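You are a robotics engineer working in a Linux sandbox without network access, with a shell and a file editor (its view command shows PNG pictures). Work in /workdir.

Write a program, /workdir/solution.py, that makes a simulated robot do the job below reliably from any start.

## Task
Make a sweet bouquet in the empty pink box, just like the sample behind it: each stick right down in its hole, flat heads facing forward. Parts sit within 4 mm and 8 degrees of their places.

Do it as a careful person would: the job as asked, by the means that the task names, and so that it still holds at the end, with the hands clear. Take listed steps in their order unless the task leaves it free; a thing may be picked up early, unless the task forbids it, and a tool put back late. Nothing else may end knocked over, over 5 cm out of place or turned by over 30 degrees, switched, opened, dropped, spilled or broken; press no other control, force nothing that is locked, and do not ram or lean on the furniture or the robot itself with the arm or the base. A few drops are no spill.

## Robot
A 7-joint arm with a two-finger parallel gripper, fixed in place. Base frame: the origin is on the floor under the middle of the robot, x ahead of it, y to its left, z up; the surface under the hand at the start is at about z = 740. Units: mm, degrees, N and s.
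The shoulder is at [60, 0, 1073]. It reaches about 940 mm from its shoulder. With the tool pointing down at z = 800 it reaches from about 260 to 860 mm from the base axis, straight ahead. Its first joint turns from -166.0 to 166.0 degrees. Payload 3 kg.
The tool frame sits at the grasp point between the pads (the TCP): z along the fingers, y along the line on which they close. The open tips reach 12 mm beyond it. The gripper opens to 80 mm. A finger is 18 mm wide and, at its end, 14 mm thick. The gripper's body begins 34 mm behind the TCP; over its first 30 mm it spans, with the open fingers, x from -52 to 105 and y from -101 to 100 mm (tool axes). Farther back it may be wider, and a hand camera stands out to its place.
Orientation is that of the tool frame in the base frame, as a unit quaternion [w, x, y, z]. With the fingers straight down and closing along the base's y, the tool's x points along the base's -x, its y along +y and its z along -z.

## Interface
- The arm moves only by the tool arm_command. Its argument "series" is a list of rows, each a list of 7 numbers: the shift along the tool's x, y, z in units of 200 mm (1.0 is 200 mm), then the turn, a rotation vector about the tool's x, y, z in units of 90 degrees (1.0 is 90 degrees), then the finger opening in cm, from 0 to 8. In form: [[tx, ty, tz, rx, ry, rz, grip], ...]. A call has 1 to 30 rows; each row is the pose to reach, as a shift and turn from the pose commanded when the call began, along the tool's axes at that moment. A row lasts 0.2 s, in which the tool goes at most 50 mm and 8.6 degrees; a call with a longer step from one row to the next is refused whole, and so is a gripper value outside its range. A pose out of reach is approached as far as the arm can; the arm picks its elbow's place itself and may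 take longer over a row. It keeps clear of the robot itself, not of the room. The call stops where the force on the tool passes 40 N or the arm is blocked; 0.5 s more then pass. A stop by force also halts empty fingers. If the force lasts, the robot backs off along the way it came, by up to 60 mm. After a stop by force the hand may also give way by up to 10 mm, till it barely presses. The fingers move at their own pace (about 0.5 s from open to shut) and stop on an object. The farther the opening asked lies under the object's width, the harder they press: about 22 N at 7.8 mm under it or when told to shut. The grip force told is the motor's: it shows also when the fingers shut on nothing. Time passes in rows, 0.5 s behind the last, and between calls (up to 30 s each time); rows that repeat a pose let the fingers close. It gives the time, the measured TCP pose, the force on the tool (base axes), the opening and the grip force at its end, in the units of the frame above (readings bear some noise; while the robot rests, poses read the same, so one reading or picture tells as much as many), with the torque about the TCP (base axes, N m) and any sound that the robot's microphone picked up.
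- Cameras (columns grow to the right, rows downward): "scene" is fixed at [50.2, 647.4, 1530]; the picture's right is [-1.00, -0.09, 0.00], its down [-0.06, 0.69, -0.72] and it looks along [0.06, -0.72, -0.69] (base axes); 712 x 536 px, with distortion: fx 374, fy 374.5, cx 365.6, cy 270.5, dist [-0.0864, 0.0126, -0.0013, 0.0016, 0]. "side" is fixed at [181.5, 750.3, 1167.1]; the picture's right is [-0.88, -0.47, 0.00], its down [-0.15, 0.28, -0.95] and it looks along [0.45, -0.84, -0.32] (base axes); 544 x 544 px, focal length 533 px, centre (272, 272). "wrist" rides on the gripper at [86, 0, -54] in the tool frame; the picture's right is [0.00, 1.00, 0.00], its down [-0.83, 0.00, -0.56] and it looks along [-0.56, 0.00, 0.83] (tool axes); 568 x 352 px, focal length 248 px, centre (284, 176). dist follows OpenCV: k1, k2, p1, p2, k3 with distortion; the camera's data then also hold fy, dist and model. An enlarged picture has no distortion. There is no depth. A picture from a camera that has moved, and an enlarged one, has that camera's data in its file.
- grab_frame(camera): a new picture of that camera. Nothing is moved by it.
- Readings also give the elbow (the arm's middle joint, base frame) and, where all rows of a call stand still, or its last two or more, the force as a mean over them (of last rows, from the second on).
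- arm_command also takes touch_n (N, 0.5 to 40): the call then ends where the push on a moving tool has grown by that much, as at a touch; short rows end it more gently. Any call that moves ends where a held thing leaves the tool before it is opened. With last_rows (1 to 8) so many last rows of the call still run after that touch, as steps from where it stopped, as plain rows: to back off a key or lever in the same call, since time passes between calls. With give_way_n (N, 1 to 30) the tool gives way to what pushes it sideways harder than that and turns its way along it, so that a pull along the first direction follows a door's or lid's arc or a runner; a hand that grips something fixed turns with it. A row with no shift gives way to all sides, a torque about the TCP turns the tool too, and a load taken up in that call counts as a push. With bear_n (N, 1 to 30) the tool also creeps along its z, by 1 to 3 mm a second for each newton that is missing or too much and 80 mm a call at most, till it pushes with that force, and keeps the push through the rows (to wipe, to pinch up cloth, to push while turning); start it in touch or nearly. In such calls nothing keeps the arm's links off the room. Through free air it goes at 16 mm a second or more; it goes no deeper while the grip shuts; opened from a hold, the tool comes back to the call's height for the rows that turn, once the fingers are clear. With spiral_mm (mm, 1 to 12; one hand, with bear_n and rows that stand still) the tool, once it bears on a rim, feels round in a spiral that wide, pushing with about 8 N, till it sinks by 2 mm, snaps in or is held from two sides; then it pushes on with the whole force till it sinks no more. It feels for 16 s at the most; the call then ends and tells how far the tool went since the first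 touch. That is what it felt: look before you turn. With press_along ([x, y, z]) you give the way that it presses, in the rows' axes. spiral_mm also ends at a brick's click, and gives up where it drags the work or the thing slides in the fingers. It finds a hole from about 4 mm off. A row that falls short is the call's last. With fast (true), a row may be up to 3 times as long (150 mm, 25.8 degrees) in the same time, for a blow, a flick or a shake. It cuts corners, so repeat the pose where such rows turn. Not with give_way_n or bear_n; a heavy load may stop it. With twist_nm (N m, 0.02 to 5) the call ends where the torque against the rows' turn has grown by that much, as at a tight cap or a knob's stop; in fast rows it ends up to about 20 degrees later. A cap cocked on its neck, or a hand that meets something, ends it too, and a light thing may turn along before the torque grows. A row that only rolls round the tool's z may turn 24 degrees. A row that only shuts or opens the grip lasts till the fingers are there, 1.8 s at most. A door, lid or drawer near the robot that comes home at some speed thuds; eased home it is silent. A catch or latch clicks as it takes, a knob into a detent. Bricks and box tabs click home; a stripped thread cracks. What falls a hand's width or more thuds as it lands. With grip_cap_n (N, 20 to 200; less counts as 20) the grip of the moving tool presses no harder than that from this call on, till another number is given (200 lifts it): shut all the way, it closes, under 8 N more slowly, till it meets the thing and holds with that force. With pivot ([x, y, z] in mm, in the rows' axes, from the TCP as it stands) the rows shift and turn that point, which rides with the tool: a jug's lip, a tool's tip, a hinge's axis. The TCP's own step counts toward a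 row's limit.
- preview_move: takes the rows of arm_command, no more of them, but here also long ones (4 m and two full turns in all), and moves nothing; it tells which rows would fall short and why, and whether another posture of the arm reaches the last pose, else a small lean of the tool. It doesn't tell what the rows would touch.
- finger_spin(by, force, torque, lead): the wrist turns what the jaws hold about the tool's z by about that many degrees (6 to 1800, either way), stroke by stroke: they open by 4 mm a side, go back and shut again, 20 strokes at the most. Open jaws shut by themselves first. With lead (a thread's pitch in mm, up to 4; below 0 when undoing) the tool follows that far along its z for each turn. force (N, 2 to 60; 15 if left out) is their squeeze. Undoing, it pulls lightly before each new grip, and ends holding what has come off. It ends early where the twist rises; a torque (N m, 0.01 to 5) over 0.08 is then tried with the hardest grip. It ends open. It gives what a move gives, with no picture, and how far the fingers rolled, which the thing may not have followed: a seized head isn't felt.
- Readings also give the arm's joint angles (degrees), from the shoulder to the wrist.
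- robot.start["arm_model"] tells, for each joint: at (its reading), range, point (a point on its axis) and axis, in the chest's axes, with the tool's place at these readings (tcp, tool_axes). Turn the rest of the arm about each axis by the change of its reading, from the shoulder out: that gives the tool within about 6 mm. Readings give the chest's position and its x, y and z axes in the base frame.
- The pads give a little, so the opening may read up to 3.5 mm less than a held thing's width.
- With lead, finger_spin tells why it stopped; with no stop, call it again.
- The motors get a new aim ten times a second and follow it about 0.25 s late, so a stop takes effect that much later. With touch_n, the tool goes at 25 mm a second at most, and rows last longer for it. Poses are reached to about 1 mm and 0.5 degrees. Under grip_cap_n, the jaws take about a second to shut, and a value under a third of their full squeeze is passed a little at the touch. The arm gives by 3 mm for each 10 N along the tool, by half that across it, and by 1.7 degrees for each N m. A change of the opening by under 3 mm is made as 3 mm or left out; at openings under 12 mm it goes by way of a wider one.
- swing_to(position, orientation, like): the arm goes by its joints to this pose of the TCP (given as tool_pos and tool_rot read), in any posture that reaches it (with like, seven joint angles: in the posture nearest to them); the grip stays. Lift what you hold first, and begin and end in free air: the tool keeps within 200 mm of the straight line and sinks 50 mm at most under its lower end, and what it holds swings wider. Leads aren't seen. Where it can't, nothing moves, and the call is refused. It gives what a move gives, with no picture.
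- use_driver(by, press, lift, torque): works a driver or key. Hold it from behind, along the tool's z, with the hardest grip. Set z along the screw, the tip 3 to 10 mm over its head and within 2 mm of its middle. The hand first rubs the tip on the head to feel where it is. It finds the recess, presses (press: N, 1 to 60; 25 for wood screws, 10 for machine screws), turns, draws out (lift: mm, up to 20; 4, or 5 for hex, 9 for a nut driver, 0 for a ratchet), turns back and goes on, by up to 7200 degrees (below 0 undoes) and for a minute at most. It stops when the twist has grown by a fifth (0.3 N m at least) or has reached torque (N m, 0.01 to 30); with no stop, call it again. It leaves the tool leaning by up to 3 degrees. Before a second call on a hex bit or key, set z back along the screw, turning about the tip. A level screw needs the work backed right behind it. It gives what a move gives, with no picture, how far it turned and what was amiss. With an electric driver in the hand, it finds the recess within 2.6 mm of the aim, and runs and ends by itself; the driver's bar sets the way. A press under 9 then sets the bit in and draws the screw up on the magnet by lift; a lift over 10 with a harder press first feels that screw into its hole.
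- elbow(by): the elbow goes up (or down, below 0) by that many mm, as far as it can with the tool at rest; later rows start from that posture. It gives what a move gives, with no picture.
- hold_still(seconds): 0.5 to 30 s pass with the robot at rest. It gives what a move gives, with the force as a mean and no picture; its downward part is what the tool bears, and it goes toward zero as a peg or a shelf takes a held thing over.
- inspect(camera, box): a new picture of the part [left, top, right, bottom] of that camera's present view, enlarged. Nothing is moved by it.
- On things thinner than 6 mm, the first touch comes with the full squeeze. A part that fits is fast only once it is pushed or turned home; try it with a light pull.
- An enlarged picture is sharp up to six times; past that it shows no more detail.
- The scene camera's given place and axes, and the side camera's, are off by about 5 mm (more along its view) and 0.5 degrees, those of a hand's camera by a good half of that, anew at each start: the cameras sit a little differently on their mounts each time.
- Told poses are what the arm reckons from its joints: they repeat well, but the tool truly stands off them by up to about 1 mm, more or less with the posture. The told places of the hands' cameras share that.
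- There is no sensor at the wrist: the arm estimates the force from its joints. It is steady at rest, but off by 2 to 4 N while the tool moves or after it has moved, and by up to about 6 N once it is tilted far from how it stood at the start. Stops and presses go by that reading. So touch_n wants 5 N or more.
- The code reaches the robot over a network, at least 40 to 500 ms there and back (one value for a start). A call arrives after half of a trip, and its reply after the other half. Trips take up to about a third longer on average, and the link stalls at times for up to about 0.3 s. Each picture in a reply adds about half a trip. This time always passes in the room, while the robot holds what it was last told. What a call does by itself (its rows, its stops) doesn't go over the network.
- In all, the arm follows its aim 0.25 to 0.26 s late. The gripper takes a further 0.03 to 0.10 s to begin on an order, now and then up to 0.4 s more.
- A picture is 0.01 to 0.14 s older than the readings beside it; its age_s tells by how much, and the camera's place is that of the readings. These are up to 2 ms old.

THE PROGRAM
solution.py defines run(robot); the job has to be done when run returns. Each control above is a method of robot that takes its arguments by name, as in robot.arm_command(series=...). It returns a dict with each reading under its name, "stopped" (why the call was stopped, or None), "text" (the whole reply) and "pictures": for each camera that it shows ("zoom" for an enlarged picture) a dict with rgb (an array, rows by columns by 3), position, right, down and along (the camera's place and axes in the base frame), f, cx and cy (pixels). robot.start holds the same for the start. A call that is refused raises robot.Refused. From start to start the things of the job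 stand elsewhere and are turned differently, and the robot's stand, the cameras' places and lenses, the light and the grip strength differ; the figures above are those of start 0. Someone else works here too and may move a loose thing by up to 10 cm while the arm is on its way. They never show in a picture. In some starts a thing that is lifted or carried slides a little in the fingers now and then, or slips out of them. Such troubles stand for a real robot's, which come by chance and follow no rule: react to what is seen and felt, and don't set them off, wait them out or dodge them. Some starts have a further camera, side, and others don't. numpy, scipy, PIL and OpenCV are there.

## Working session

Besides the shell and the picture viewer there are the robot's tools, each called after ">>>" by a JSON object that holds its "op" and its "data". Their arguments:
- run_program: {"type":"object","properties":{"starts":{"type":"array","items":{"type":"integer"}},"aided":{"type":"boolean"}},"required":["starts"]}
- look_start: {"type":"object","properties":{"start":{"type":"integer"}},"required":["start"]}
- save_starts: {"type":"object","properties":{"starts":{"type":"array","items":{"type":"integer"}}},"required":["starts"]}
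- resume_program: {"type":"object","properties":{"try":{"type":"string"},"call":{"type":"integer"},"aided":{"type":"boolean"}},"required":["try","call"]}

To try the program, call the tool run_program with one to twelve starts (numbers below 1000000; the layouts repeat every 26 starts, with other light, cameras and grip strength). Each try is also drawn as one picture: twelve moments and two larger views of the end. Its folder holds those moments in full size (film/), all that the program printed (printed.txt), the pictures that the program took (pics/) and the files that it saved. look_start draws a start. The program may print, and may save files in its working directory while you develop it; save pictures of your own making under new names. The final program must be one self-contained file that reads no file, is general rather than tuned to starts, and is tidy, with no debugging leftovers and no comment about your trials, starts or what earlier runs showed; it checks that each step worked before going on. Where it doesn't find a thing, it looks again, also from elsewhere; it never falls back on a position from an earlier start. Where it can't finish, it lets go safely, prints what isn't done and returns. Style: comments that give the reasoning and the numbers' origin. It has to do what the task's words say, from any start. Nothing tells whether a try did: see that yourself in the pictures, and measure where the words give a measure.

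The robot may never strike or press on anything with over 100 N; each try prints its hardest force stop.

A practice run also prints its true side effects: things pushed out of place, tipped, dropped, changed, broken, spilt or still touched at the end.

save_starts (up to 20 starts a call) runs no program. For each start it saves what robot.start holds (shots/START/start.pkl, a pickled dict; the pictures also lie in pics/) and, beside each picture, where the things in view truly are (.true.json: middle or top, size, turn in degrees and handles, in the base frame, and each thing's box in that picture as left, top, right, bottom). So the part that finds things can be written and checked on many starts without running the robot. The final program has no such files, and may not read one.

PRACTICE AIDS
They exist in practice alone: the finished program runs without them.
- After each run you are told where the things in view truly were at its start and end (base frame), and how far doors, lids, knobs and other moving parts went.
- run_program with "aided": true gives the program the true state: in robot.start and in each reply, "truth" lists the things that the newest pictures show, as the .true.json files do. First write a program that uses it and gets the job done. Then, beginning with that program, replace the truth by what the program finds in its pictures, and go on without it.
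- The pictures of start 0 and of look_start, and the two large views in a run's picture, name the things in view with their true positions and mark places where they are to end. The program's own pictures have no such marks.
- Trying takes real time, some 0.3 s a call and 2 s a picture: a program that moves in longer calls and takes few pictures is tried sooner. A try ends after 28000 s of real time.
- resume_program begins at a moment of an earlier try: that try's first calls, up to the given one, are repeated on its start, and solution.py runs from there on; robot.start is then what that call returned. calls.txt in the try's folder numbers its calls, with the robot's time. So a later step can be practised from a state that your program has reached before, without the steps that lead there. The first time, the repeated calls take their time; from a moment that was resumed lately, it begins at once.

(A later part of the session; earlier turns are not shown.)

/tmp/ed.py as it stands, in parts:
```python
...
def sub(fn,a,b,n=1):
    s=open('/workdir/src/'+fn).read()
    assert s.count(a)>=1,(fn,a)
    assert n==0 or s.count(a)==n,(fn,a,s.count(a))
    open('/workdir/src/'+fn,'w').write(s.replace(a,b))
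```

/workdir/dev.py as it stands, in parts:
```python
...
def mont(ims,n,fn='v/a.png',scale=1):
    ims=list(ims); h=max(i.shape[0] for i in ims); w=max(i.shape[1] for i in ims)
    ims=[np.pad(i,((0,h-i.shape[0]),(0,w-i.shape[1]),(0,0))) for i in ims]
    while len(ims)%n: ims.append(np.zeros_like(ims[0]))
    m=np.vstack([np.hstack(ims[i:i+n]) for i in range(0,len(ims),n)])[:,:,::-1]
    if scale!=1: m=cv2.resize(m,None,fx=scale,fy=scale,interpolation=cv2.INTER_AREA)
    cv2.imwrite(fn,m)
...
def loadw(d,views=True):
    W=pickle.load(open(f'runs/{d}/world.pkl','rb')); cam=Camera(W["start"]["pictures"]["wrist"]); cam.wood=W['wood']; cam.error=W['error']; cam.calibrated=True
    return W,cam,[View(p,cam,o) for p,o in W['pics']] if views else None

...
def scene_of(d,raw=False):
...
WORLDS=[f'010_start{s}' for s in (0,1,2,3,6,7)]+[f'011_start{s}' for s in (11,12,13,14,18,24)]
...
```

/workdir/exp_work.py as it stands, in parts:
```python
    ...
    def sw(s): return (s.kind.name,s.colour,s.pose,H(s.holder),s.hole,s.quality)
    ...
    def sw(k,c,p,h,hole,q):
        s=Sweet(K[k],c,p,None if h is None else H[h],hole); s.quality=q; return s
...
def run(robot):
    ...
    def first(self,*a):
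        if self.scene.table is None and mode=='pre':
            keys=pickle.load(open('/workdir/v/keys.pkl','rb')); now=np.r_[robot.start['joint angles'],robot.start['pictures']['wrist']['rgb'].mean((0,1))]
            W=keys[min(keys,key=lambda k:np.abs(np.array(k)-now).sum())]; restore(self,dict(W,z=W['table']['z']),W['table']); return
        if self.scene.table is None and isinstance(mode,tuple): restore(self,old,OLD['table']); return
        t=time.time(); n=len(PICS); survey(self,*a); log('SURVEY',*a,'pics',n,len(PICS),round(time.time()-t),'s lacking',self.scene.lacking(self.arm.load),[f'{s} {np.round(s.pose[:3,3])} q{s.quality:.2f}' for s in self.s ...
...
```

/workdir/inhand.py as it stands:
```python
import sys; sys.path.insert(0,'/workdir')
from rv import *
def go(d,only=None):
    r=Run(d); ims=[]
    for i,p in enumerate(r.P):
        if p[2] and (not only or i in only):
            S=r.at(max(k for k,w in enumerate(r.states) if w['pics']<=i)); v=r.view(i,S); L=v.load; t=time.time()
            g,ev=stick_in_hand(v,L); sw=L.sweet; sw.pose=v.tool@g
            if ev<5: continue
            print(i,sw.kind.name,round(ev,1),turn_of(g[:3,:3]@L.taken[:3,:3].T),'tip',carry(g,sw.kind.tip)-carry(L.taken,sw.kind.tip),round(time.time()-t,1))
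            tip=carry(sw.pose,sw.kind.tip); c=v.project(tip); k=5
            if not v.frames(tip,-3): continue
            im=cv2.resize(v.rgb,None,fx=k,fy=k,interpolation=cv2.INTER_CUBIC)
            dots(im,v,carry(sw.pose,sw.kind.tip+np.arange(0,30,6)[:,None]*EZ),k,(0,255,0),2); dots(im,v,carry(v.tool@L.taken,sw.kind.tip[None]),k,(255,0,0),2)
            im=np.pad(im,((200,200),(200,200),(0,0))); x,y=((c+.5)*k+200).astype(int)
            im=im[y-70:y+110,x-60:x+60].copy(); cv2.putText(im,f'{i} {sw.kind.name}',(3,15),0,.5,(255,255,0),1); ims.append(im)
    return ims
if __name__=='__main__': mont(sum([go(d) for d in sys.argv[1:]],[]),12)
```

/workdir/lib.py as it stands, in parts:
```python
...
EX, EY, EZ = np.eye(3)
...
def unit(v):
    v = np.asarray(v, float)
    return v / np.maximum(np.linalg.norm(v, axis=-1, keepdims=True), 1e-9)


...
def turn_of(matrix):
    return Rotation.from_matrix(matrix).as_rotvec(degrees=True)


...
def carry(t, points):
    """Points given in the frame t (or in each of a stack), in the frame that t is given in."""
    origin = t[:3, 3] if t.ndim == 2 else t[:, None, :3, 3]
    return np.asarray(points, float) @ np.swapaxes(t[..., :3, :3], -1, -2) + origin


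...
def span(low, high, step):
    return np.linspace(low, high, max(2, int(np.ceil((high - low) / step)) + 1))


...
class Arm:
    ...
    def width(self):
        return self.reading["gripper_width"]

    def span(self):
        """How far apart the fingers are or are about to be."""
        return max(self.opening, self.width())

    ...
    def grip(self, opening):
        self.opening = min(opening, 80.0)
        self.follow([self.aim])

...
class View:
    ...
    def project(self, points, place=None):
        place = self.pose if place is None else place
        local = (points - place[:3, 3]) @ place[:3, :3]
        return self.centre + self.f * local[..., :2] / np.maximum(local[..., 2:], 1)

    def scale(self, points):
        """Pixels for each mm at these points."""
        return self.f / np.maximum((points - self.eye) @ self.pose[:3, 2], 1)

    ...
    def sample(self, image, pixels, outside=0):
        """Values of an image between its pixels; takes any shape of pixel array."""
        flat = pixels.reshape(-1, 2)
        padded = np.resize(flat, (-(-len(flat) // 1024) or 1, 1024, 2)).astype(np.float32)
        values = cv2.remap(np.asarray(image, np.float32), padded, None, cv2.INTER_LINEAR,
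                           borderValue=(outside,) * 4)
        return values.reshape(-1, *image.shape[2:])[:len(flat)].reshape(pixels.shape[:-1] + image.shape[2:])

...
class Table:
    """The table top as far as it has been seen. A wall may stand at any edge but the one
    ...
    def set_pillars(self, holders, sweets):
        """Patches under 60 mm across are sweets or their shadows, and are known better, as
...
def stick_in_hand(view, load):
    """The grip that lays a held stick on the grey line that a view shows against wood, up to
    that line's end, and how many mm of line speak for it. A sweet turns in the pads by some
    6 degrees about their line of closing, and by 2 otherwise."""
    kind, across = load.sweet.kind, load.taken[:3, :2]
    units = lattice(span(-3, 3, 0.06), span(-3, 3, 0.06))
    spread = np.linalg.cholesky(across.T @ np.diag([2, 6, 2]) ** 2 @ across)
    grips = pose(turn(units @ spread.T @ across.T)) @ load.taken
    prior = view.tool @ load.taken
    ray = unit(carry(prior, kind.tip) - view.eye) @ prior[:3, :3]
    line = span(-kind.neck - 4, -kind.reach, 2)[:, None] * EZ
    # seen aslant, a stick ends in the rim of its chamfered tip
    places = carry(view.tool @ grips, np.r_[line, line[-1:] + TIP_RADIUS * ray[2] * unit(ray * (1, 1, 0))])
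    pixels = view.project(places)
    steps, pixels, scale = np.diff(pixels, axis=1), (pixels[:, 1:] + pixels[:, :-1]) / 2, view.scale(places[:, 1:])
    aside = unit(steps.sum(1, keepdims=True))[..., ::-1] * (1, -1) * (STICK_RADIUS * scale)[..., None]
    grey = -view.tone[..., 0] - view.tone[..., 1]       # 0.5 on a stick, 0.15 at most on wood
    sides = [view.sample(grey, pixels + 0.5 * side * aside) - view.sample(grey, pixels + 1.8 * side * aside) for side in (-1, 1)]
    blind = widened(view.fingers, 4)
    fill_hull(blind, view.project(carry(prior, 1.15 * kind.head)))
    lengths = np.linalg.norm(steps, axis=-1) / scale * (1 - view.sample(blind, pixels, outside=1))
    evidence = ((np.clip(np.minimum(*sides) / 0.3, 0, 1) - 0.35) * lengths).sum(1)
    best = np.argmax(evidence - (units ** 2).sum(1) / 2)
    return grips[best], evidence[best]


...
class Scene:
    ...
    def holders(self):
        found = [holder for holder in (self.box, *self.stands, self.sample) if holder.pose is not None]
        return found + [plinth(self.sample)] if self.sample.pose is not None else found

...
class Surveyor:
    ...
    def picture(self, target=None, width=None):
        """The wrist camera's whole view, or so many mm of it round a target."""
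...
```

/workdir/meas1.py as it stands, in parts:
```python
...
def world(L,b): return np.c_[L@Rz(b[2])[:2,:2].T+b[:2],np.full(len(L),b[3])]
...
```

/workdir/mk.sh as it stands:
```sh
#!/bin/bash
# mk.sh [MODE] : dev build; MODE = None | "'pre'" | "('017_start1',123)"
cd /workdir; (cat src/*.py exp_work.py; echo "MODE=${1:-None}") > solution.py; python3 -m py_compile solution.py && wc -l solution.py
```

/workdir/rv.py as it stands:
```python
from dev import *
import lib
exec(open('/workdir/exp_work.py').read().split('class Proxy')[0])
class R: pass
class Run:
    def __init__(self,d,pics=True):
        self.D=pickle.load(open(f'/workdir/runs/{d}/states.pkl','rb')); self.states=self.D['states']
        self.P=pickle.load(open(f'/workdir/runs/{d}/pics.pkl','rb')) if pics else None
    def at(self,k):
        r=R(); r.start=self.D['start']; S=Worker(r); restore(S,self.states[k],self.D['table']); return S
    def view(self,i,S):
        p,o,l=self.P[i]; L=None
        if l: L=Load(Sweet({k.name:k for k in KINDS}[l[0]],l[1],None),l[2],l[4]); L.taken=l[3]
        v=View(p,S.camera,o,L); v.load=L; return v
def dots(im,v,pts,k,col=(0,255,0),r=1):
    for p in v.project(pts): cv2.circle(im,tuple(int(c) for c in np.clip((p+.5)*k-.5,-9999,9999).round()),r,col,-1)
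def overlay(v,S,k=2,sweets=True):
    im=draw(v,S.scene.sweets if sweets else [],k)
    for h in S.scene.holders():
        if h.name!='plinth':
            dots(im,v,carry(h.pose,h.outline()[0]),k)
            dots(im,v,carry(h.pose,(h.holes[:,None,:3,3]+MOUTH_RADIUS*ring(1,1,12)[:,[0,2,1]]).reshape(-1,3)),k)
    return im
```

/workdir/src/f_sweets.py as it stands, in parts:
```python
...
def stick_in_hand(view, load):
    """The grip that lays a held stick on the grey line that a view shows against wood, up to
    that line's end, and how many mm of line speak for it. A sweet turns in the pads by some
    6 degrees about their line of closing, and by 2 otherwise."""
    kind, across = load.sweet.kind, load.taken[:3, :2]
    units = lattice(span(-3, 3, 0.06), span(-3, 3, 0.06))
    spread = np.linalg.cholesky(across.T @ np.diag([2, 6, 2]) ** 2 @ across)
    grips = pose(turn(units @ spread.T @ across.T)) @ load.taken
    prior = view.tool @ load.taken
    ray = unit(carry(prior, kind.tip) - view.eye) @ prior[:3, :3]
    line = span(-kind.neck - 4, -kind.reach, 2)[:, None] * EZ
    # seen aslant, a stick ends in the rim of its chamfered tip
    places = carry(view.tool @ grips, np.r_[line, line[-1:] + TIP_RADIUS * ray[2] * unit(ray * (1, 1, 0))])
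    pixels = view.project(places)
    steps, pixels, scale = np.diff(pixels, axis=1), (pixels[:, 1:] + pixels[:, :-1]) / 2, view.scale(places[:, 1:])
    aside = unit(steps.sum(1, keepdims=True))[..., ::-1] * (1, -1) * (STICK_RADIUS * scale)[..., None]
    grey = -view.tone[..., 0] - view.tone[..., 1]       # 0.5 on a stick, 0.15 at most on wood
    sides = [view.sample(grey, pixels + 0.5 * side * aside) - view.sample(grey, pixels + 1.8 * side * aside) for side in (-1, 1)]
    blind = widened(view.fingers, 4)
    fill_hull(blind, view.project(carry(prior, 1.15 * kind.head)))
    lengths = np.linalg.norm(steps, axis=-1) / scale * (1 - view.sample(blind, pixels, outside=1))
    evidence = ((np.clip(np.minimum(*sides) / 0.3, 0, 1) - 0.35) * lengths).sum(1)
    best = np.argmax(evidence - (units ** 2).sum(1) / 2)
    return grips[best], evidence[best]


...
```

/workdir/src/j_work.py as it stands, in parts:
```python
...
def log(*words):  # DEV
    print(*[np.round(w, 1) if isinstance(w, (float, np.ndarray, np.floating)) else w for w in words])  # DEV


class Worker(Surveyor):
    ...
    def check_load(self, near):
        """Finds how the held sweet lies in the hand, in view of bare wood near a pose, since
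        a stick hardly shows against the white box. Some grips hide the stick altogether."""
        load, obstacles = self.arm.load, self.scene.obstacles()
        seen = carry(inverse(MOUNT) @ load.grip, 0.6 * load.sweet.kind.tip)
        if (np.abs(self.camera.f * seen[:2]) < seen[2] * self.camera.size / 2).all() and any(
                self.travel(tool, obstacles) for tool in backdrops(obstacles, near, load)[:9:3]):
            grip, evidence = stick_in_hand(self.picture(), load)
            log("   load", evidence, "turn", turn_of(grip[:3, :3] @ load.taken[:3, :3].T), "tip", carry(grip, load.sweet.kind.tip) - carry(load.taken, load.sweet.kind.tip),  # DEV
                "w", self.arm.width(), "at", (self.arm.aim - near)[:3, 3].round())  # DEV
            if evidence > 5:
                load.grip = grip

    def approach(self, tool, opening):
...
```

```bash
cd /workdir && cat dev.py resurvey.py plansim.py psall.sh ed.py; ls v v/w runs | head -150
```

```text
import glob,pickle,sys,time
src=''.join(open(f).read() for f in sorted(glob.glob('/workdir/src/*.py')))
import os
if not os.environ.get('DEV_NOBUILD'): open('/workdir/lib.py','w').write(src)
from lib import *
import lib
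np.set_printoptions(precision=1,suppress=True,linewidth=170)
def mont(ims,n,fn='v/a.png',scale=1):
    ims=list(ims); h=max(i.shape[0] for i in ims); w=max(i.shape[1] for i in ims)
    ims=[np.pad(i,((0,h-i.shape[0]),(0,w-i.shape[1]),(0,0))) for i in ims]
    while len(ims)%n: ims.append(np.zeros_like(ims[0]))
    m=np.vstack([np.hstack(ims[i:i+n]) for i in range(0,len(ims),n)])[:,:,::-1]
    if scale!=1: m=cv2.resize(m,None,fx=scale,fy=scale,interpolation=cv2.INTER_AREA)
    cv2.imwrite(fn,m)
PAL=dict(wood=(90,70,40),dark=(40,20,20),white=(220,220,220),gold=(200,150,0),yellow=(255,255,0),red=(255,0,0),pink=(255,130,200),purple=(140,0,220),blue=(0,80,255),green=(0,200,0),orange=(255,120,0))
def labels(v):
    im=np.zeros_like(v.rgb)
    for k,c in PAL.items(): im[v.mask(k)>0]=c
    im[v.hidden>0]=im[v.hidden>0]//2+np.array([0,60,60],np.uint8)
    return im
def load8(s):
    st,out=pickle.load(open(f'runs/008_start{s}/survey.pkl','rb'))
    cam=Camera(W["start"]["pictures"]["wrist"]); return st,cam,[View(o[3],cam,80) for o in out]

def draw(v,sweets,k=2,im=None):
    im=cv2.resize(v.rgb if im is None else im,None,fx=k,fy=k,interpolation=cv2.INTER_CUBIC)
    for s in sweets:
        if not v.frames(s.pose[:3,3],120): continue
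        P,n=head_outline(v,s)
        for p in v.project(carry(s.pose,np.r_[P,span(-s.kind.reach+(30 if s.holder else 0),-s.kind.neck,6)[:,None]*EZ])): cv2.circle(im,tuple(int(c) for c in np.clip((p+.5)*k-.5,-9999,9999).round()),1,(0,255,255),-1)
    return im
def crop(v,s,half=36,size=240,im=None):
    k=size/(2*half*v.scale(s.pose[:3,3])); big=draw(v,[s],k,im); p=((v.project(s.pose[:3,3])+.5)*k).astype(int)
    big=np.pad(big,((size,size),(size,size),(0,0))); return big[p[1]+size//2:p[1]+size//2+size,p[0]+size//2:p[0]+size//2+size]

def loadw(d,views=True):
    W=pickle.load(open(f'runs/{d}/world.pkl','rb')); cam=Camera(W["start"]["pictures"]["wrist"]); cam.wood=W['wood']; cam.error=W['error']; cam.calibrated=True
    return W,cam,[View(p,cam,o) for p,o in W['pics']] if views else None

import json
def truth(s):
    th={}
    for f in glob.glob(f'/workdir/shots/{s}/pics/*.true.json'):
        for t in json.load(open(f))['things']: th[(t['name'],tuple(t['centre']))]=t
    return list(th.values())
def centre(s): return carry(s.pose,(s.kind.half[2]-s.kind.reach)/2*EZ)
def scene_of(d,raw=False):
    import os; fn=f"/workdir/v/w/{d.split('start')[1]}.pkl"
    W=pickle.load(open(fn if d in WORLDS and not raw and os.path.exists(fn) else f'/workdir/runs/{d}/world.pkl','rb')); sc=Scene(Kinematics(W['start']))
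    t=Table.__new__(Table); t.z=W['z']; t.edges=W['edges']; t.walls=[e for e in t.edges if e[1]>0]; t.pillars=W['pillars']
    t.axes=np.c_[t.edges[1][0],t.edges[3][0],EZ]
    t.to_pillar=t.STEP*(ndimage.distance_transform_edt(1-t.pillars)-ndimage.distance_transform_edt(t.pillars)); sc.table=t
    H=[]
    for n,p in W['holders']:
        h={'box':sc.box,'sample':sc.sample}.get(n) or stand(); h.pose=p; H.append(h)
        if n=='stand': sc.stands.append(h)
    K={k.name:k for k in KINDS}
    for k,c,p,h,hole,q in W['sweets']:
        s=Sweet(K[k],c,p,None if h is None else H[h],hole); s.quality=q
        (sc.pattern if s.holder is sc.sample else sc.sweets).append(s)
    return sc,W
def check(d):
    sc,W=scene_of(d); T=truth(int(d.split('start')[1])%26); out=[]
    for s in sc.sweets:
        t=min([t for t in T if t['name'].startswith(s.kind.name)],key=lambda t:np.linalg.norm(t['centre']-centre(s)),default=None)
        e=np.linalg.norm(t['centre']-centre(s)) if t else 999
        if s.colour!='purple' and (e>3 or not s.holder): out.append(f"{s}{'' if s.holder else '*'} {e:.1f} q{s.quality:.2f}")
    print(d,'z',round(W['z'],1),'; '.join(out))

def planmap(sc,title='',k=0.55,mark=()):
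    c=sc.box.pose[:3,3]; A=sc.table.axes; ax=max([s*A[:,i] for i in (0,1) for s in (1,-1)],key=lambda v:v@c); ay=np.cross(EZ,ax)
    H,Wd=int(820*k),int(1100*k); y0=c@ay
    def px(p): p=np.asarray(p,float); return np.stack([Wd/2-(p@ay-y0)*k,(1050-p@ax)*k],-1)
    u,v=np.meshgrid(np.arange(Wd),np.arange(H)); P=((Wd/2-u)/k+y0)[...,None]*ay+(1050-v/k)[...,None]*ax+sc.table.z*EZ
    im=np.full((H,Wd,3),(200,170,120),np.uint8); im[sc.table.inside(P)<0]=(90,90,90); im[sc.table.pillar_distance(P)<0]=(60,60,60)
    r=np.linalg.norm(P[...,:2],axis=-1); im[np.abs(r-860)<1.2]=(255,255,255)
    for h in sc.holders()[::-1]: cv2.fillConvexPoly(im,cv2.convexHull(px(h.corners()).astype(np.int32)),{'white':(250,240,240),'dark':(80,50,40),'wood':(160,130,90)}[h.shade])
    for q in px(carry(sc.box.pose,sc.box.holes[:,:3,3])): cv2.circle(im,tuple(q.astype(int)),1,(0,0,0),-1)
    for s in sorted(sc.sweets+sc.pattern,key=lambda s:s.pose[2,3]):
        cv2.line(im,tuple(px(s.pose[:3,3]).astype(int)),tuple(px(carry(s.pose,s.kind.tip)).astype(int)),(255,255,255),2)
        for part in s.kind.parts: cv2.fillConvexPoly(im,cv2.convexHull(px(carry(s.pose,part)).astype(np.int32)),PAL[s.colour])
        if s in mark: cv2.circle(im,tuple(px(s.pose[:3,3]).astype(int)),22,(0,0,0),1)
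    cv2.putText(im,title,(5,H-8),0,.7,(0,0,0),2); return im
WORLDS=[f'010_start{s}' for s in (0,1,2,3,6,7)]+[f'011_start{s}' for s in (11,12,13,14,18,24)]
WORLDS+=[f'013_start{s}' for s in (4,5,8,9,10,15,16)]+[f'014_start{s}' for s in (17,19,20,21,22,23,25)]
WORLDS.sort(key=lambda d:int(d.split('start')[1]))
"""Runs the survey's reasoning again on the saved pictures of each world -> v/w/N.pkl"""
import sys; sys.path.insert(0,'/workdir')
from dev import *
import os; os.makedirs('v/w',exist_ok=True)
for d in sys.argv[1:]:
    t0=time.time(); old,W=scene_of(d,raw=True); _,cam,views=loadw(d); sc=Scene(old.model); n=int(d.split('start')[1])
    wide=[v for v in views if v.f<260]; sc.table=Table(wide,W['z'])
    if old.box.pose is None:
        cam.calibrated=False; sc.find_box(views); sc.refit_holder(sc.box,views[:30],(8,4,4,2,1.5,1.5),calibrate=True); cam.calibrated=True
        sc.table=Table(wide,sc.box.pose[2,3]-45); sc.find_stands(views); search_sample(sc.sample,views,sc.table.z+79,sc.box); sc.refit_holder(sc.sample,views,(8,4,2)); sc.read_holes(sc.sample,views,sc.pattern)
    else: sc.box,sc.sample,sc.stands,sc.pattern=old.box,old.sample,old.stands,old.pattern
    sc.table.set_pillars(sc.holders(),[]); sc.find_sweets(wide[:18]); first=sc.lacking()
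    if first: sc.find_sweets(views)
    for s in [s for s in sc.sweets if not s.holder]: sc.review(s,views)
    sc.table.set_pillars(sc.holders(),sc.sweets)
    H=lambda h: None if h is None else sc.holders().index(h)
    pickle.dump(dict(start=W['start'],error=cam.error,wood=cam.wood,z=sc.table.z,edges=sc.table.edges,pillars=sc.table.pillars,aim=W['aim'],
        holders=[(h.name,h.pose) for h in sc.holders()],sweets=[(s.kind.name,s.colour,s.pose,H(s.holder),s.hole,s.quality) for s in sc.sweets+sc.pattern]),open(f'v/w/{n}.pkl','wb'))
    print(round(time.time()-t0),'s',len(sc.sweets),first,sc.lacking(),end=' '); check(d); sys.stdout.flush()
import sys; sys.path.insert(0,'/workdir')
from dev import *
class R: pass
def desc(m):
    if isinstance(m,Drag): return f"{str(m.sweet):13s} DRAG {m.by[:2]} lean {angle_between(m.tool[:3,2],-EZ):.0f} cost {m.cost:.1f}"
    t0=m.sweet.pose@m.hold; t1=m.spot.pose@m.hold
    c=np.abs(m.hold[:3,1]); fam='stick' if m.width<5 else 'ball' if m.sweet.kind is BALL else 'face' if c[1]>.9 else 'long' if c[2]>.9 else 'edge'
    src='loose' if not m.sweet.holder else m.sweet.holder.name
    return f"{str(m.sweet):13s} {src:5s}->{m.spot.holder.name if m.spot.holder else 'table':5s} {m.spot.hole} {fam} tilt {angle_between(m.hold[:3,2],-EZ):.0f} lean {angle_between(t0[:3,2],-EZ):.0f},{angle_between(t1[:3,2],-EZ):.0f} cost {m.cost:.1f}"
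def sim(d,verbose=True):
    sc,W=scene_of(d); r=R(); r.start=W['start']; arm=Arm(r); arm.aim=W['aim']
    P=Planner(arm,sc); T=time.time(); n=0; log=[]
    while n<40 and time.time()-T<400:
        t=time.time()
        m=P.next_move()
        if not m: break
        log.append(desc(m)+f' {time.time()-t:.1f}s'); n+=1
        if isinstance(m,Drag):
            m.sweet.pose=shifted(m.sweet.pose,m.by); P.detours[str(m.sweet)]+=1; arm.aim=shifted(m.tool,m.by+HOVER*EZ); continue
        s=m.sweet; s.pose,s.holder,s.hole=m.spot.pose,m.spot.holder,m.spot.hole
        if s.holder is not sc.box: P.detours[str(s)]+=1
        arm.aim=backed(s.pose@m.hold,HOVER)
    if sc.unfilled(): log.append(f'STUCK {sc.unfilled()} '+str([(str(s),s.holder and s.holder.name,s.pose[:3,3],len(P.picks(s,sc.obstacles([s]))[0])) for s in sc.kit()]))
    print('==',d,n,'moves',round(time.time()-T),'s')
    for l in log:
        if verbose or 'STUCK' in l or '->box' not in l or float(l.split('cost ')[1].split()[0])>9: print('  ',l)
if __name__=='__main__':
    for n in sys.argv[2:]: sim(WORLDS[int(n)],sys.argv[1]=='v'); sys.stdout.flush()
#!/bin/bash
# psall.sh q|v N... : plan simulation, two at a time
cd /workdir; m=$1; shift; python3 -c "import dev"; mkdir -p v/ps
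printf '%s\n' "$@" | DEV_NOBUILD=1 OMP_NUM_THREADS=1 xargs -P2 -I{} sh -c "python3 plansim.py $m {} > v/ps/{}.txt 2>&1"
for n in "$@"; do cat v/ps/$n.txt; done
import re
def sub(fn,a,b,n=1):
    s=open('/workdir/src/'+fn).read()
    assert s.count(a)>=1,(fn,a)
    assert n==0 or s.count(a)==n,(fn,a,s.count(a))
    open('/workdir/src/'+fn,'w').write(s.replace(a,b))
runs:
002_start1
004_start14
005_start3
006_start14
007_start14
008_start0
008_start1
008_start2
008_start3
008_start4
008_start5
008_start6
008_start7
008_start8
009_start0
009_start2
009_start7
010_start0
010_start1
010_start2
010_start3
010_start6
010_start7
011_start11
011_start12
011_start13
011_start14
011_start18
011_start24
012_start0
013_start10
013_start15
013_start16
013_start4
013_start5
013_start8
013_start9
014_start17
014_start19
014_start20
014_start21
014_start22
014_start23
014_start25
015_start4
016_start16
016_start7
017_start1
017_start10
018_start1

v:
a.png
b.png
f_sweets_old.py
keys.pkl
p1.txt
p2.txt
ps
psall.txt
rs1.txt
rs2.txt
s0.png
s3.png
src_ctx4
src_ctx5
w

v/w:
0.pkl
1.pkl
10.pkl
11.pkl
12.pkl
13.pkl
14.pkl
15.pkl
16.pkl
17.pkl
18.pkl
19.pkl
2.pkl
20.pkl
21.pkl
22.pkl
23.pkl
24.pkl
25.pkl
3.pkl
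4.pkl
5.pkl
6.pkl
7.pkl
8.pkl
9.pkl
```

```bash
cd /workdir && cat > mkkeys.py <<'EOF'
from dev import *
out={}
for d in WORLDS:
    sc,W=scene_of(d); n=int(d.split('start')[1])
    _,cam,_=loadw(d,False); cam.error=W['error']; raw=pickle.load(open(f'runs/{d}/world.pkl','rb'))
    views=[View(p,cam,o) for p,o in raw['pics'] if p['f']<260]
    t=Table(views,W['z']); t.set_pillars(sc.holders(),sc.sweets)
    pickle.dump(dict(table=t.__dict__,**{k:W[k] for k in ('error','wood','holders','sweets')}),open(f'v/w/full{n}.pkl','wb'))
    out[tuple(np.r_[W['start']['joint angles'],W['start']['pictures']['wrist']['rgb'].mean((0,1))])]=n
    print(n,(t.pillars!=sc.table.pillars).sum(),flush=True)
pickle.dump(out,open('v/keys.pkl','wb'))
EOF
time OMP_NUM_THREADS=2 python3 mkkeys.py | tr '\n' ';'
python3 - <<'EOF'
s=open('/workdir/exp_work.py').read()
s=s.replace("W=keys[min(keys,key=lambda k:np.abs(np.array(k)-now).sum())]; restore","W=pickle.load(open(f'/workdir/v/w/full{keys[min(keys,key=lambda k:np.abs(np.array(k)-now).sum())]}.pkl','rb')); restore")
open('/workdir/exp_work.py','w').write(s)
EOF
grep -n "full" exp_work.py | cut -c1-150; du -sh v/w; df -h /workdir | tail -1
```

```text
0 0;1 0;2 0;3 0;4 0;5 0;6 0;7 0;8 0;9 0;10 0;11 0;12 0;13 0;14 0;15 0;16 0;17 0;18 0;19 257;20 0;21 0;22 0;23 0;24 0;25 0;55:            W=pickle.load(open(f'/workdir/v/w/full{keys[min(keys,key=lambda k:np.abs(np.array(k)-now).sum())]}.pkl','rb')); restore(self,dict(W,z=W
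403M	v/w
/dev/vda        252G  3.5G   78G   5% /
real	0m25.942s
user	0m25.004s
sys	0m1.728s
```

```bash
cd /workdir && python3 inhand.py 017_start10 017_start1; cat runs/017_start10/log.txt | head -120
```

```text
4 ball 10.9 [  1.2 -14.9   0. ] tip [-17.9  -1.4  -2.2] 0.0
13 ball 25.6 [  0.  -12.2   0. ] tip [-2.3  0.  13.5] 0.0
17 ball 25.3 [-0.7  7.9  0.7] tip [ 6.6  1.2 -6.9] 0.0
26 swirl 34.5 [-0.5 -2.9  0. ] tip [-5.2  0.9 -0.1] 0.0
29 swirl 45.3 [-0.1  7.9  0. ] tip [13.5  0.2 -4.6] 0.0
33 swirl 45.8 [-1.5  8.3  0.4] tip [13.9  2.8 -4.8] 0.0
34 swirl 46.0 [-1.6  9.   0.4] tip [15.1  3.  -5.3] 0.0
40 swirl 46.0 [ 1.3 11.5 -0.3] tip [19.9 -2.4 -7.2] 0.0
41 swirl 46.0 [ 1.3 10.8 -0.3] tip [18.7 -2.4 -6.6] 0.0
51 star 65.1 [-0.4 14.4  0. ] tip [35.7  0.9 -4.4] 0.0
54 toffee 11.7 [ -2.  -11.9   0. ] tip [-31.    5.3  -3.4] 0.0
60 star 65.1 [-0.6 14.4  0. ] tip [35.5  1.5 -4.5] 0.0
63 toffee 59.5 [ 5.8 18.   0. ] tip [ 46.4 -14.9  -8. ] 0.0
1 ball 21.0 [-1.8 -6.5  0. ] tip [-7.8  2.2 -0.5] 0.0
#0 call 0 pic 0 plan 4s green ball stand0->box 3 ball tilt 15 lean 17,15 cost 0.5
   holder True [ 0.3 -0.1] 0.1
   sight 100.0 [-0.3 -0.5 -0.5] [0.3 0.4 0.1]
   shut True 25.8 27.1 [ 0.  -0.2  1.8] [ 0.  -0.1  0.3]
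   load 1 0 164.3 head [0.2 0.2 0.3] turn [-1.   0.   0.5] tip [0.2 1.4 0.2] w 25.8
   holder True [ 0.3 -0.2] 0.1
   down -1.1 False [ 0.1 -0.2  4.3]
   sight 100.0 [1.5 0.2 0.6] [-0.8 -1.1 -0. ]
#1 call 15 pic 3 plan 2s red ball stand1->box 1 ball tilt 0 lean 3,14 cost 0.0
   holder True [-0.3 -0.3] 0.1
   sight 95.0 [-0.  -0.3  0.2] [0.  0.3 0.1]
   shut True 25.8 27.1 [0.5 1.1 0.8] [ 0.5 -0.5  0.3]
   load 1 0 185.6 head [ 0.3 -0.   0.2] turn [ 0.5  1.1 -0. ] tip [ 1.5 -0.6  0.1] w 25.8
   holder True [-0.6 -0. ] 0.0
   down -1.5 False [-0.9  1.2  3.8]
   sight 100.0 [ 1.1  1.  -0.5] [ 1.3  0.7 -0. ]
#2 call 30 pic 6 plan 2s red ball stand2->box 5 ball tilt 15 lean 16,28 cost 0.5
   holder True [-0.8 -0.3] 0.1
   sight 85.0 [ 0.3 -0.1  0.1] [-0.3  0.2 -0.1]
   shut True 25.8 27.1 [0.6 0.2 1.4] [-0.  -0.1  0.8]
   load 1 0 180.7 head [0.7 0.1 0.3] turn [-0.3  1.3  0.1] tip [ 2.1  0.5 -0.1] w 25.8
   holder True [-0.1  0.2] 0.0
      stop 1.6 [ 1.9 -0.7  1.7]
   down -0.9 False [ 1.5 -0.8  4.6]
   sight 100.0 [-0.9 -1.2 -1.3] [ 0.6  1.4 -0. ]
#3 call 45 pic 9 plan 2s yellow ball stand0->box 4 ball tilt 15 lean 17,8 cost 0.5
   holder True [0.  0.3] 0.1
   sight 92.5 [ 0.1 -0.7 -0.2] [-0.   0.7  0.2]
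   shut True 26.0 27.1 [0.2 0.  1.2] [ 0.8 -0.6  1.1]
   load 1 0 122.6 head [1.  0.  0.5] turn [-0.4  1.5  0.1] tip [2.6 0.5 0. ] w 26.0
   holder True [ 0.4 -0.4] 0.0
   down -1.2 False [-0.8  0.4  4.7]
   sight 75.0 [-0.7 -0.7  0.3] [-0.8 -0.1  0. ]
#4 call 60 pic 12 plan 4s yellow ball loose->table None ball tilt 90 lean 6,0 cost 20.3
   sight 70.0 [ 0.7 -0.9  0. ] [ 0.3  0.2 -0. ]
   shut True 25.2 27.1 [-0.2  0.9  2.1] [-0.2  0.4 -0.8]
   load 1 0 176.2 head [0.6 0.  0.4] turn [-0.1  0.3  0.5] tip [0.6 0.6 0.1] w 25.2
      stop 9.4 [-0.7  1.5  1.3]
   down 6.7 True [-0.7  0.5 -0.4]
   lies [ 0.3  1.6 -1. ] 1.8 87.5
#5 call 78 pic 16 plan 4s yellow ball loose->stand 1 ball tilt 45 lean 44,45 cost 15.6
   sight 80.0 [-0.9 -0.4  0. ] [-0.4 -0.6  0. ]
   shut True 25.2 27.1 [-1.   1.4  2.4] [ 0.7  0.2 -0.2]
   load 1 0 186.7 head [0.1 0.1 0.1] turn [-0.2  0.4  0.2] tip [ 0.4  0.4 -0.2] w 25.2
   holder True [-1.9  0.2] 0.0
   down -1.5 False [ 1.1 -0.1  5.5]
   sight 92.5 [-0.   0.6 -0.1] [0.2 0.4 0.1]
#6 call 91 pic 19 plan 2s yellow ball stand1->box 2 ball tilt 0 lean 0,7 cost 0.0
   holder True [ 1.7 -0.4] 0.0
   sight 100.0 [-0.7  0.3 -0.1] [-0.4  0.6  0. ]
   shut True 25.2 27.1 [0.3 0.7 2.3] [-0.2  0.1 -0.3]
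   load 1 0 168.2 head [ 0.7 -0.1  0.4] turn [0.9 1.3 0. ] tip [ 2.2 -1.1  0.4] w 25.2
   holder True [-0.   0.2] 0.0
   down -0.6 False [-0.1  1.4  3. ]
   sight 77.5 [0.7 0.7 0.1] [ 0.1 -0.9 -0. ]
   check 3 100.0 [-2.4  2.5  0.5] 0
   check 1 100.0 [-2.3 -0.9 -0.7] 0
   check 5 100.0 [ 2.3 -0.1 -1.2] 0
   check 4 100.0 [2.6 1.  0.3] 0
   check 2 100.0 [-2.6  0.3  0.2] 0
#7 call 111 pic 25 plan 1s blue swirl loose->box 6 face tilt 0 lean 1,12 cost 0.0
   sight 67.5 [-0.6 -0.1 -0.1] [ 0.3 -0.  -1.1]
   shut True 12.0 12.0 [0.3 0.9 1.8] [-0.3 -0.2 -0.3]
   load 1 0 181.5 head [0.5 0.1 0.3] turn [-0.6  1.   0.2] tip [2.2 1.1 0.2] w 12.0
   holder True [-0.2 -0. ] 0.0
      stop 2.1 [0.7 1.5 2. ]
   down -0.5 False [-1.2  1.2  7.2]
   sight 82.5 [ 0.7  1.2 -0.2] [ 0.3 -0.8 -0.1]
#8 call 127 pic 28 plan 1s pink swirl stand5->box 8 edge tilt 15 lean 14,16 cost 2.0
   holder True [-1.3  0.1] 0.2
   sight 92.5 [1.5 0.4 0.2] [-0.9 -0.2  0. ]
   shut True 38.5 40.0 [0.4 0.9 1.4] [ 0.5 -0.3  0.2]
   load 1 0 169.6 head [0.7 0.1 0.6] turn [-0.3 -0.   0.1] tip [0.6 0.6 0.6] w 38.5
   holder True [0.2 0. ] 0.0
      stop 2.3 [1.  0.3 0.2]
   down -0.3 True [ 0.6 -0.1  0.9]
   sight 87.5 [-1.9 -3.2 -0. ] [-0.6  2.2  0.1]
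#9 call 142 pic 31 plan 0s pink swirl box8->box 8 face tilt 0 lean 6,4 cost 0.0
   holder True [-0.1  0.1] 0.0
   sight 100.0 [-0.  -0.4 -0.1] [-0.2  0.2 -1. ]
   shut True 12.0 12.0 [0.  1.2 0.9] [-0.5 -0.5 -0.1]
   down 0.3 False [-2.5  0.5  8.8]
#10 call 152 pic 32 plan 4s blue swirl stand5->stand 0 edge tilt 15 lean 14,15 cost 8.2
   holder True [-1.  -1.1] 0.2
   sight 92.5 [1.5 0.5 0.2] [-0.9 -0.2 -0.1]
   shut True 38.5 40.0 [-0.8  0.3 -0.1] [ 0.4 -0.2 -1. ]
   load 1 0 141.7 head [0.2 0.1 0.2] turn [-1.6 -0.7  0.8] tip [-0.9  3.2  0.5] w 38.5
   holder True [1.4 0.1] 0.3
      stop 32.6 [1.4 0.  2.4]
   down 30.1 True [-1.3  1.6  4. ]
   load 1 0 141.7 head [0.2 0.2 0.2] turn [-1.7 -0.7  0.9] tip [-1.   3.4  0.5] w 38.5
   holder True [-0.3  0.6] 0.0
      stop 32.6 [-0.6  0.   2.4]
   down 30.1 True [ 0.2 -0.2  1.2]
      stop 32.6 [0.2 0.7 0.9]
   down 30.1 True [0.3 0.1 1.9]
      stop 32.4 [0.4 0.3 1.1]
   down 30.0 True [ 0.8  0.1 -0.6]
      stop 32.4 [0.5 1.5 2.9]
   down 29.9 True [-0.8 -0.1  1.2]
      stop 30.5 [0.3 0.  0.8]
      stop 2.5 [0.6 0.3 2.8]
   down -0.1 False [0.1 0.3 5.3]
   sight 80.0 [-2.4  1.1 -0.6] [ 1.  -1.2  0.1]
#11 call 190 pic 36 plan 1s blue swirl stand0->box 9 face tilt 0 lean 2,12 cost 0.0
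   holder True [-0.2  0.7] 0.4
   sight 97.5 [-1.6 -0.7 -0.1] [ 1.  -0.1 -0.1]
   shut True 12.0 12.0 [0.9 1.9 1.4] [-0.3  0.7  0.2]
   load 1 0 200.3 head [0.4 0.1 0.2] turn [-0.3  0.9  0.7] tip [1.9 0.6 0.1] w 12.0
   holder True [-0.1 -0.2] 0.0
   down -1.6 False [0.6 0.6 1.2]
   sight 100.0 [-1.8 -1.1 -0.8] [0.2 1.4 0.4]
#12 call 205 pic 39 plan 4s pink swirl stand3->stand 0 edge tilt 15 lean 16,15 cost 8.0
   holder True [0.6 1.4] 0.7
   sight 100.0 [ 1.1 -0.2  0.2] [-0.7  0.1  0.2]
   shut True 38.8 40.0 [ 1.  -0.3  1.1] [-0.9  0.2  2.3]
   load 1 0 160.7 head [ 0.9 -0.2  0.4] turn [ 1.8  1.4 -1.2] tip [ 3.3 -3.7 -0.4] w 38.5
   holder True [ 0.2 -0. ] 0.1
      stop 33.1 [0.  2.1 1.8]
   down 30.6 True [0.1 1.1 1.4]
```

```bash
cd /workdir && cat > t.py <<'EOF'
from rv import *
r=Run('017_start10'); ims=[]
for i in (13,17,33,40):
    S=r.at(max(k for k,w in enumerate(r.states) if w['pics']<=i)); v=r.view(i,S); L=v.load
    g,ev=stick_in_hand(v,L); kind=L.sweet.kind
    k=4; grey=-v.tone[...,0]-v.tone[...,1]
    c=v.project(carry(v.tool@L.taken,kind.tip*0.7))
    for im in (v.rgb,np.repeat(np.clip(grey*300+60,0,255).astype(np.uint8)[...,None],3,2)):
        im=cv2.resize(im,None,fx=k,fy=k,interpolation=cv2.INTER_CUBIC)
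        dots(im,v,carry(v.tool@g,kind.tip[None]),k,(0,255,0),3); dots(im,v,carry(v.tool@L.taken,kind.tip[None]),k,(255,0,0),3)
        im=np.pad(im,((400,400),(400,400),(0,0))); x,y=((c+.5)*k+400).astype(int)
        ims.append(im[y-200:y+200,x-75:x+75].copy())
    print(i,L.taken.round(2))
mont(ims,8)
EOF
python3 t.py
```

```text
13 [[ 0.   0.  -1.  -0.4]
 [ 1.  -0.   0.   0. ]
 [-0.  -1.  -0.   4.1]
 [ 0.   0.   0.   1. ]]
17 [[ 0.   0.7 -0.7  0.7]
 [ 1.  -0.   0.  -0. ]
 [-0.  -0.7 -0.7  5.3]
 [ 0.   0.   0.   1. ]]
33 [[ 0.  -1.  -0.3  0.1]
 [-1.  -0.   0.   0. ]
 [-0.   0.3 -1.   2. ]
 [ 0.   0.   0.   1. ]]
40 [[ 0.  -1.  -0.3 -0.2]
 [-1.  -0.   0.  -0. ]
 [-0.   0.3 -1.   5.5]
 [ 0.   0.   0.   1. ]]
```

View /workdir/v/a.png

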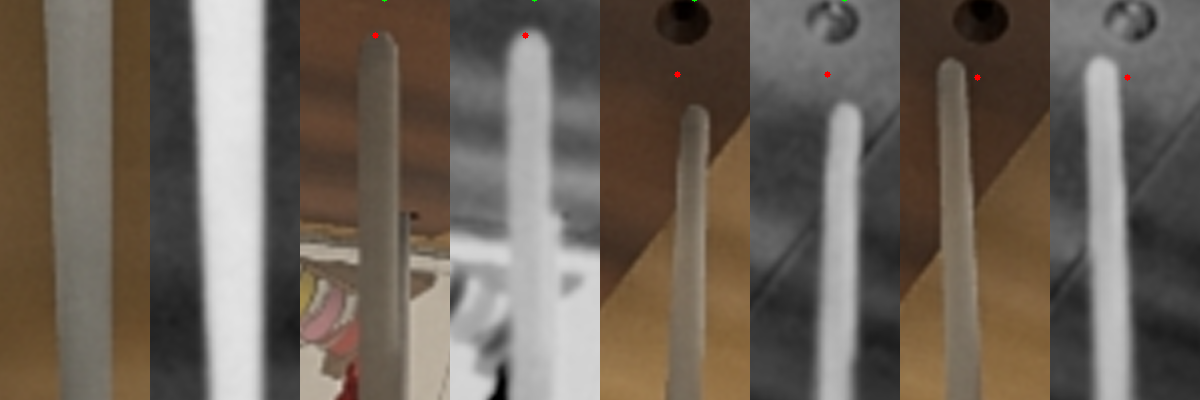

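```bash
cd /workdir && cat > t.py <<'EOF'
from rv import *
import inspect as I
r=Run('017_start10'); ims=[]
srcf=I.getsource(stick_in_hand).replace("return grips[best], evidence[best]","return locals()")
exec(srcf)
for i in (40,):
    S=r.at(max(k for k,w in enumerate(r.states) if w['pics']<=i)); v=r.view(i,S); L=v.load
    D=stick_in_hand(v,L); b=D['best']
    np.set_printoptions(precision=2)
    print(D['units'][b],D['pixels'][b][::4].T,D['sides'][0][b],D['sides'][1][b],D['lengths'][b],D['scale'][b],sep='\n')
    print(v.project(carry(v.tool@L.taken,L.sweet.kind.tip)))
EOF
python3 t.py
```

```text
[-1.92 -0.66]
[[275.85]
 [150.49]]
[0.41 0.01]
[0.3  0.01]
[71.33  1.08]
[1.66 1.68]
[279.6  118.37]
```

```bash
cd /workdir && python3 - <<'EOF'
from ed import sub
sub('f_sweets.py',"line = span(-kind.neck - 4, -kind.reach, 2)[:, None] * EZ","line = -span(kind.neck + 4, kind.reach, 2)[:, None] * EZ")
EOF
grep -n "span(" src/*.py | grep -v "def span" | cut -c1-170; python3 inhand.py 017_start10 017_start1
```

```text
src/c_things.py:36:    u, v = lattice(span(-1, 1, 0.25), span(-1, 1, 0.15)).T
src/c_things.py:66:        stick = span(-reach + STICK_RADIUS, -self.neck, 4)[:, None] * EZ
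src/c_things.py:117:            along = span(-self.size[1 - axis] / 2, self.size[1 - axis] / 2, step)[:, None]
src/c_things.py:181:    return np.vstack([lattice(*[span(*ends, step) for ends in box.T]) for box in boxes])
src/e_find.py:119:    shifts = lattice(span(-reach, reach, 1.5), span(-reach, reach, 1.5), [0])
src/f_sweets.py:175:    units = lattice(span(-3, 3, 0.06), span(-3, 3, 0.06))
src/f_sweets.py:180:    line = -span(kind.neck + 4, kind.reach, 2)[:, None] * EZ
src/g_room.py:146:    shifts = lattice(span(-200, 200, 40), span(-200, 200, 40), (0, 60, 120))
src/g_room.py:149:    lines = points + span(0, 600, 10)[:, None, None] * unit(points - (tool @ MOUNT)[:3, 3]) + shifts[:, None, None]
src/g_room.py:177:    good = (lean < 55) & (np.minimum(room, obstacles.hand_room(tools, arm.span())) > 15)
src/h_scene.py:240:        way = find_way(self.arm, obstacles, self.arm.aim, goal, self.arm.span(), self.arm.load)
src/i_plan.py:164:        room = obstacles.to_all(body[:, :3] + span(0, DRAW, 3)[:, None, None] * way) - body[:, 3]
src/i_plan.py:222:    return Lane(sweet, tools, width + 2 * GAP, span(8, DRAW, 4)[:, None] * EZ)
src/i_plan.py:232:        shifts = span(0, 1, 0.1)[:, None] * self.by
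src/i_plan.py:342:        around = lattice(span(-120, 120, 30), span(-120, 120, 30), [45])
13 ball 25.2 [-0.  -7.9  0.2] tip [-1.2  0.3  8.8] 0.0
26 swirl 7.0 [  0.1 -14.4   0. ] tip [-25.5  -0.2  -3.2] 0.1
29 swirl 23.3 [  0.1 -15.8  -0. ] tip [-28.2  -0.2   3.4] 0.1
33 swirl 33.6 [-1.6 -4.3  0.4] tip [-7.5  3.   1.6] 0.1
34 swirl 33.8 [-1.7 -4.3  0.5] tip [-7.5  3.2  1.6] 0.1
40 swirl 35.3 [ 2.1  1.4 -0.6] tip [ 2.5 -4.  -0.7] 0.1
41 swirl 35.8 [ 2.1  1.4 -0.6] tip [ 2.5 -4.  -0.7] 0.1
51 star 24.1 [ 0.  -9.4  0. ] tip [-23.3   0.   -2. ] 0.1
60 star 23.9 [ 0.  -9.4  0. ] tip [-23.2   0.   -1.9] 0.1
63 toffee 25.4 [ 6. 18.  0.] tip [ 46.4 -15.5  -8.1] 0.1
```

View /workdir/v/a.png

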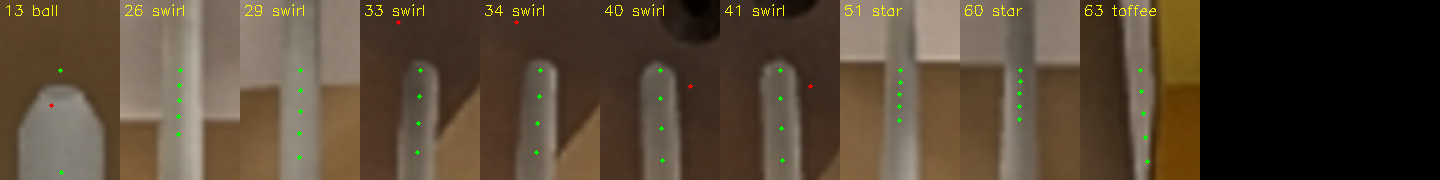

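```bash
cd /workdir && python3 - <<'EOF'
from ed import sub
sub('f_sweets.py','''    """The grip that lays a held stick on the grey line that a view shows against wood, up to
    that line's end, and how many mm of line speak for it. A sweet turns in the pads by some
    6 degrees about their line of closing, and by 2 otherwise."""''','''    """The grip that lays a held stick on the grey line that a view shows against wood, up to
    that line's end; None if there is no such line. A sweet turns in the pads by some 6
    degrees about their line of closing, and by 2 otherwise."""''')
sub('f_sweets.py','''    best = np.argmax(evidence - (units ** 2).sum(1) / 2)
    return grips[best], evidence[best]
''','''    best = np.argmax(evidence - (units ** 2).sum(1) / 8)
    beyond = pixels[best, -1] + np.outer(span(2, 5, 1), unit(steps[best].sum(0))) * scale[best, -1]
    if evidence[best] < 5 or view.sample(grey, beyond).mean() > 0.8 * np.median(view.sample(grey, pixels[best, -8:])):
        return None
    # the end is known to about 1 mm across the line of sight; along it only the odds tell
    off = np.linalg.norm(pixels[:, -1] - pixels[best, -1], axis=1) / scale[best, -1]
    return grips[np.argmin(off ** 2 + (units ** 2).sum(1))]
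''')
sub('j_work.py','''            grip, evidence = stick_in_hand(self.picture(), load)
            log("   load", evidence, "turn", turn_of(grip[:3, :3] @ load.taken[:3, :3].T), "tip", carry(grip, load.sweet.kind.tip) - carry(load.taken, load.sweet.kind.tip),  # DEV
                "w", self.arm.width(), "at", (self.arm.aim - near)[:3, 3].round())  # DEV
            if evidence > 5:
                load.grip = grip
''','''            grip = stick_in_hand(self.picture(), load)
            load.grip = load.grip if grip is None else grip
            log("   load", grip is not None, "turn", turn_of(load.grip[:3, :3] @ load.taken[:3, :3].T), "tip", carry(load.grip, load.sweet.kind.tip) - carry(load.taken, load.sweet.kind.tip),  # DEV
                "w", self.arm.width(), "at", (self.arm.aim - near)[:3, 3].round())  # DEV
''')
s=open('inhand.py').read()
s=s.replace("g,ev=stick_in_hand(v,L); sw=L.sweet; sw.pose=v.tool@g\n            if ev<5: continue","g=stick_in_hand(v,L); sw=L.sweet; ok=g is not None; g=g if ok else L.taken; sw.pose=v.tool@g\n            if not ok and not ALL: continue")
s=s.replace("round(ev,1)","ok").replace("def go(","ALL=False\ndef go(")
open('inhand.py','w').write(s)
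EOF
python3 inhand.py 017_start10 017_start1
```

```text
13 ball True [-0.  -6.1  0.2] tip [-0.8  0.3  6.8] 0.0
33 swirl True [-1.6 -4.3  0.4] tip [-7.5  3.   1.6] 0.1
34 swirl True [-1.6 -4.3  0.4] tip [-7.5  3.   1.6] 0.1
40 swirl True [ 2.1  1.4 -0.6] tip [ 2.5 -4.  -0.7] 0.1
41 swirl True [ 2.   1.4 -0.5] tip [ 2.5 -3.7 -0.7] 0.1
```

```bash
cd /workdir && python3 - <<'EOF'
from ed import sub
sub('f_sweets.py','''    beyond = pixels[best, -1] + np.outer(span(2, 5, 1), unit(steps[best].sum(0))) * scale[best, -1]
''','''    end, way = pixels[best, -1], unit(steps[best].sum(0))
    beyond = end + np.outer(span(2, 5, 1), way) * scale[best, -1]
''')
sub('f_sweets.py','''    # the end is known to about 1 mm across the line of sight; along it only the odds tell
    off = np.linalg.norm(pixels[:, -1] - pixels[best, -1], axis=1) / scale[best, -1]
    return grips[np.argmin(off ** 2 + (units ** 2).sum(1))]
''','''    # The end is known to 1.5 mm along the line and to 0.6 mm across it. Where that says
    # little of the turn, the odds decide: most sweets stay as they were taken.
    off = (pixels[:, -1] - end) @ np.array([way / 1.5, way[::-1] * (1, -1) / 0.6]).T / scale[best, -1]
    return grips[np.argmin((off ** 2).sum(1) + 2 * np.log1p(9 * (units ** 2).sum(1)))]
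''')
EOF
python3 inhand.py 017_start10 017_start1; ./mk.sh "'pre'"
```

```text
13 ball True [-0.  -1.1  0.2] tip [-0.1  0.3  1.2] 0.0
33 swirl True [-1.6 -4.3  0.4] tip [-7.5  3.   1.6] 0.1
34 swirl True [-1.6 -4.3  0.4] tip [-7.5  3.   1.6] 0.1
40 swirl True [ 2.1  1.4 -0.6] tip [ 2.5 -4.  -0.7] 0.1
41 swirl True [ 2.   1.4 -0.5] tip [ 2.5 -3.7 -0.7] 0.1
2548 solution.py
```

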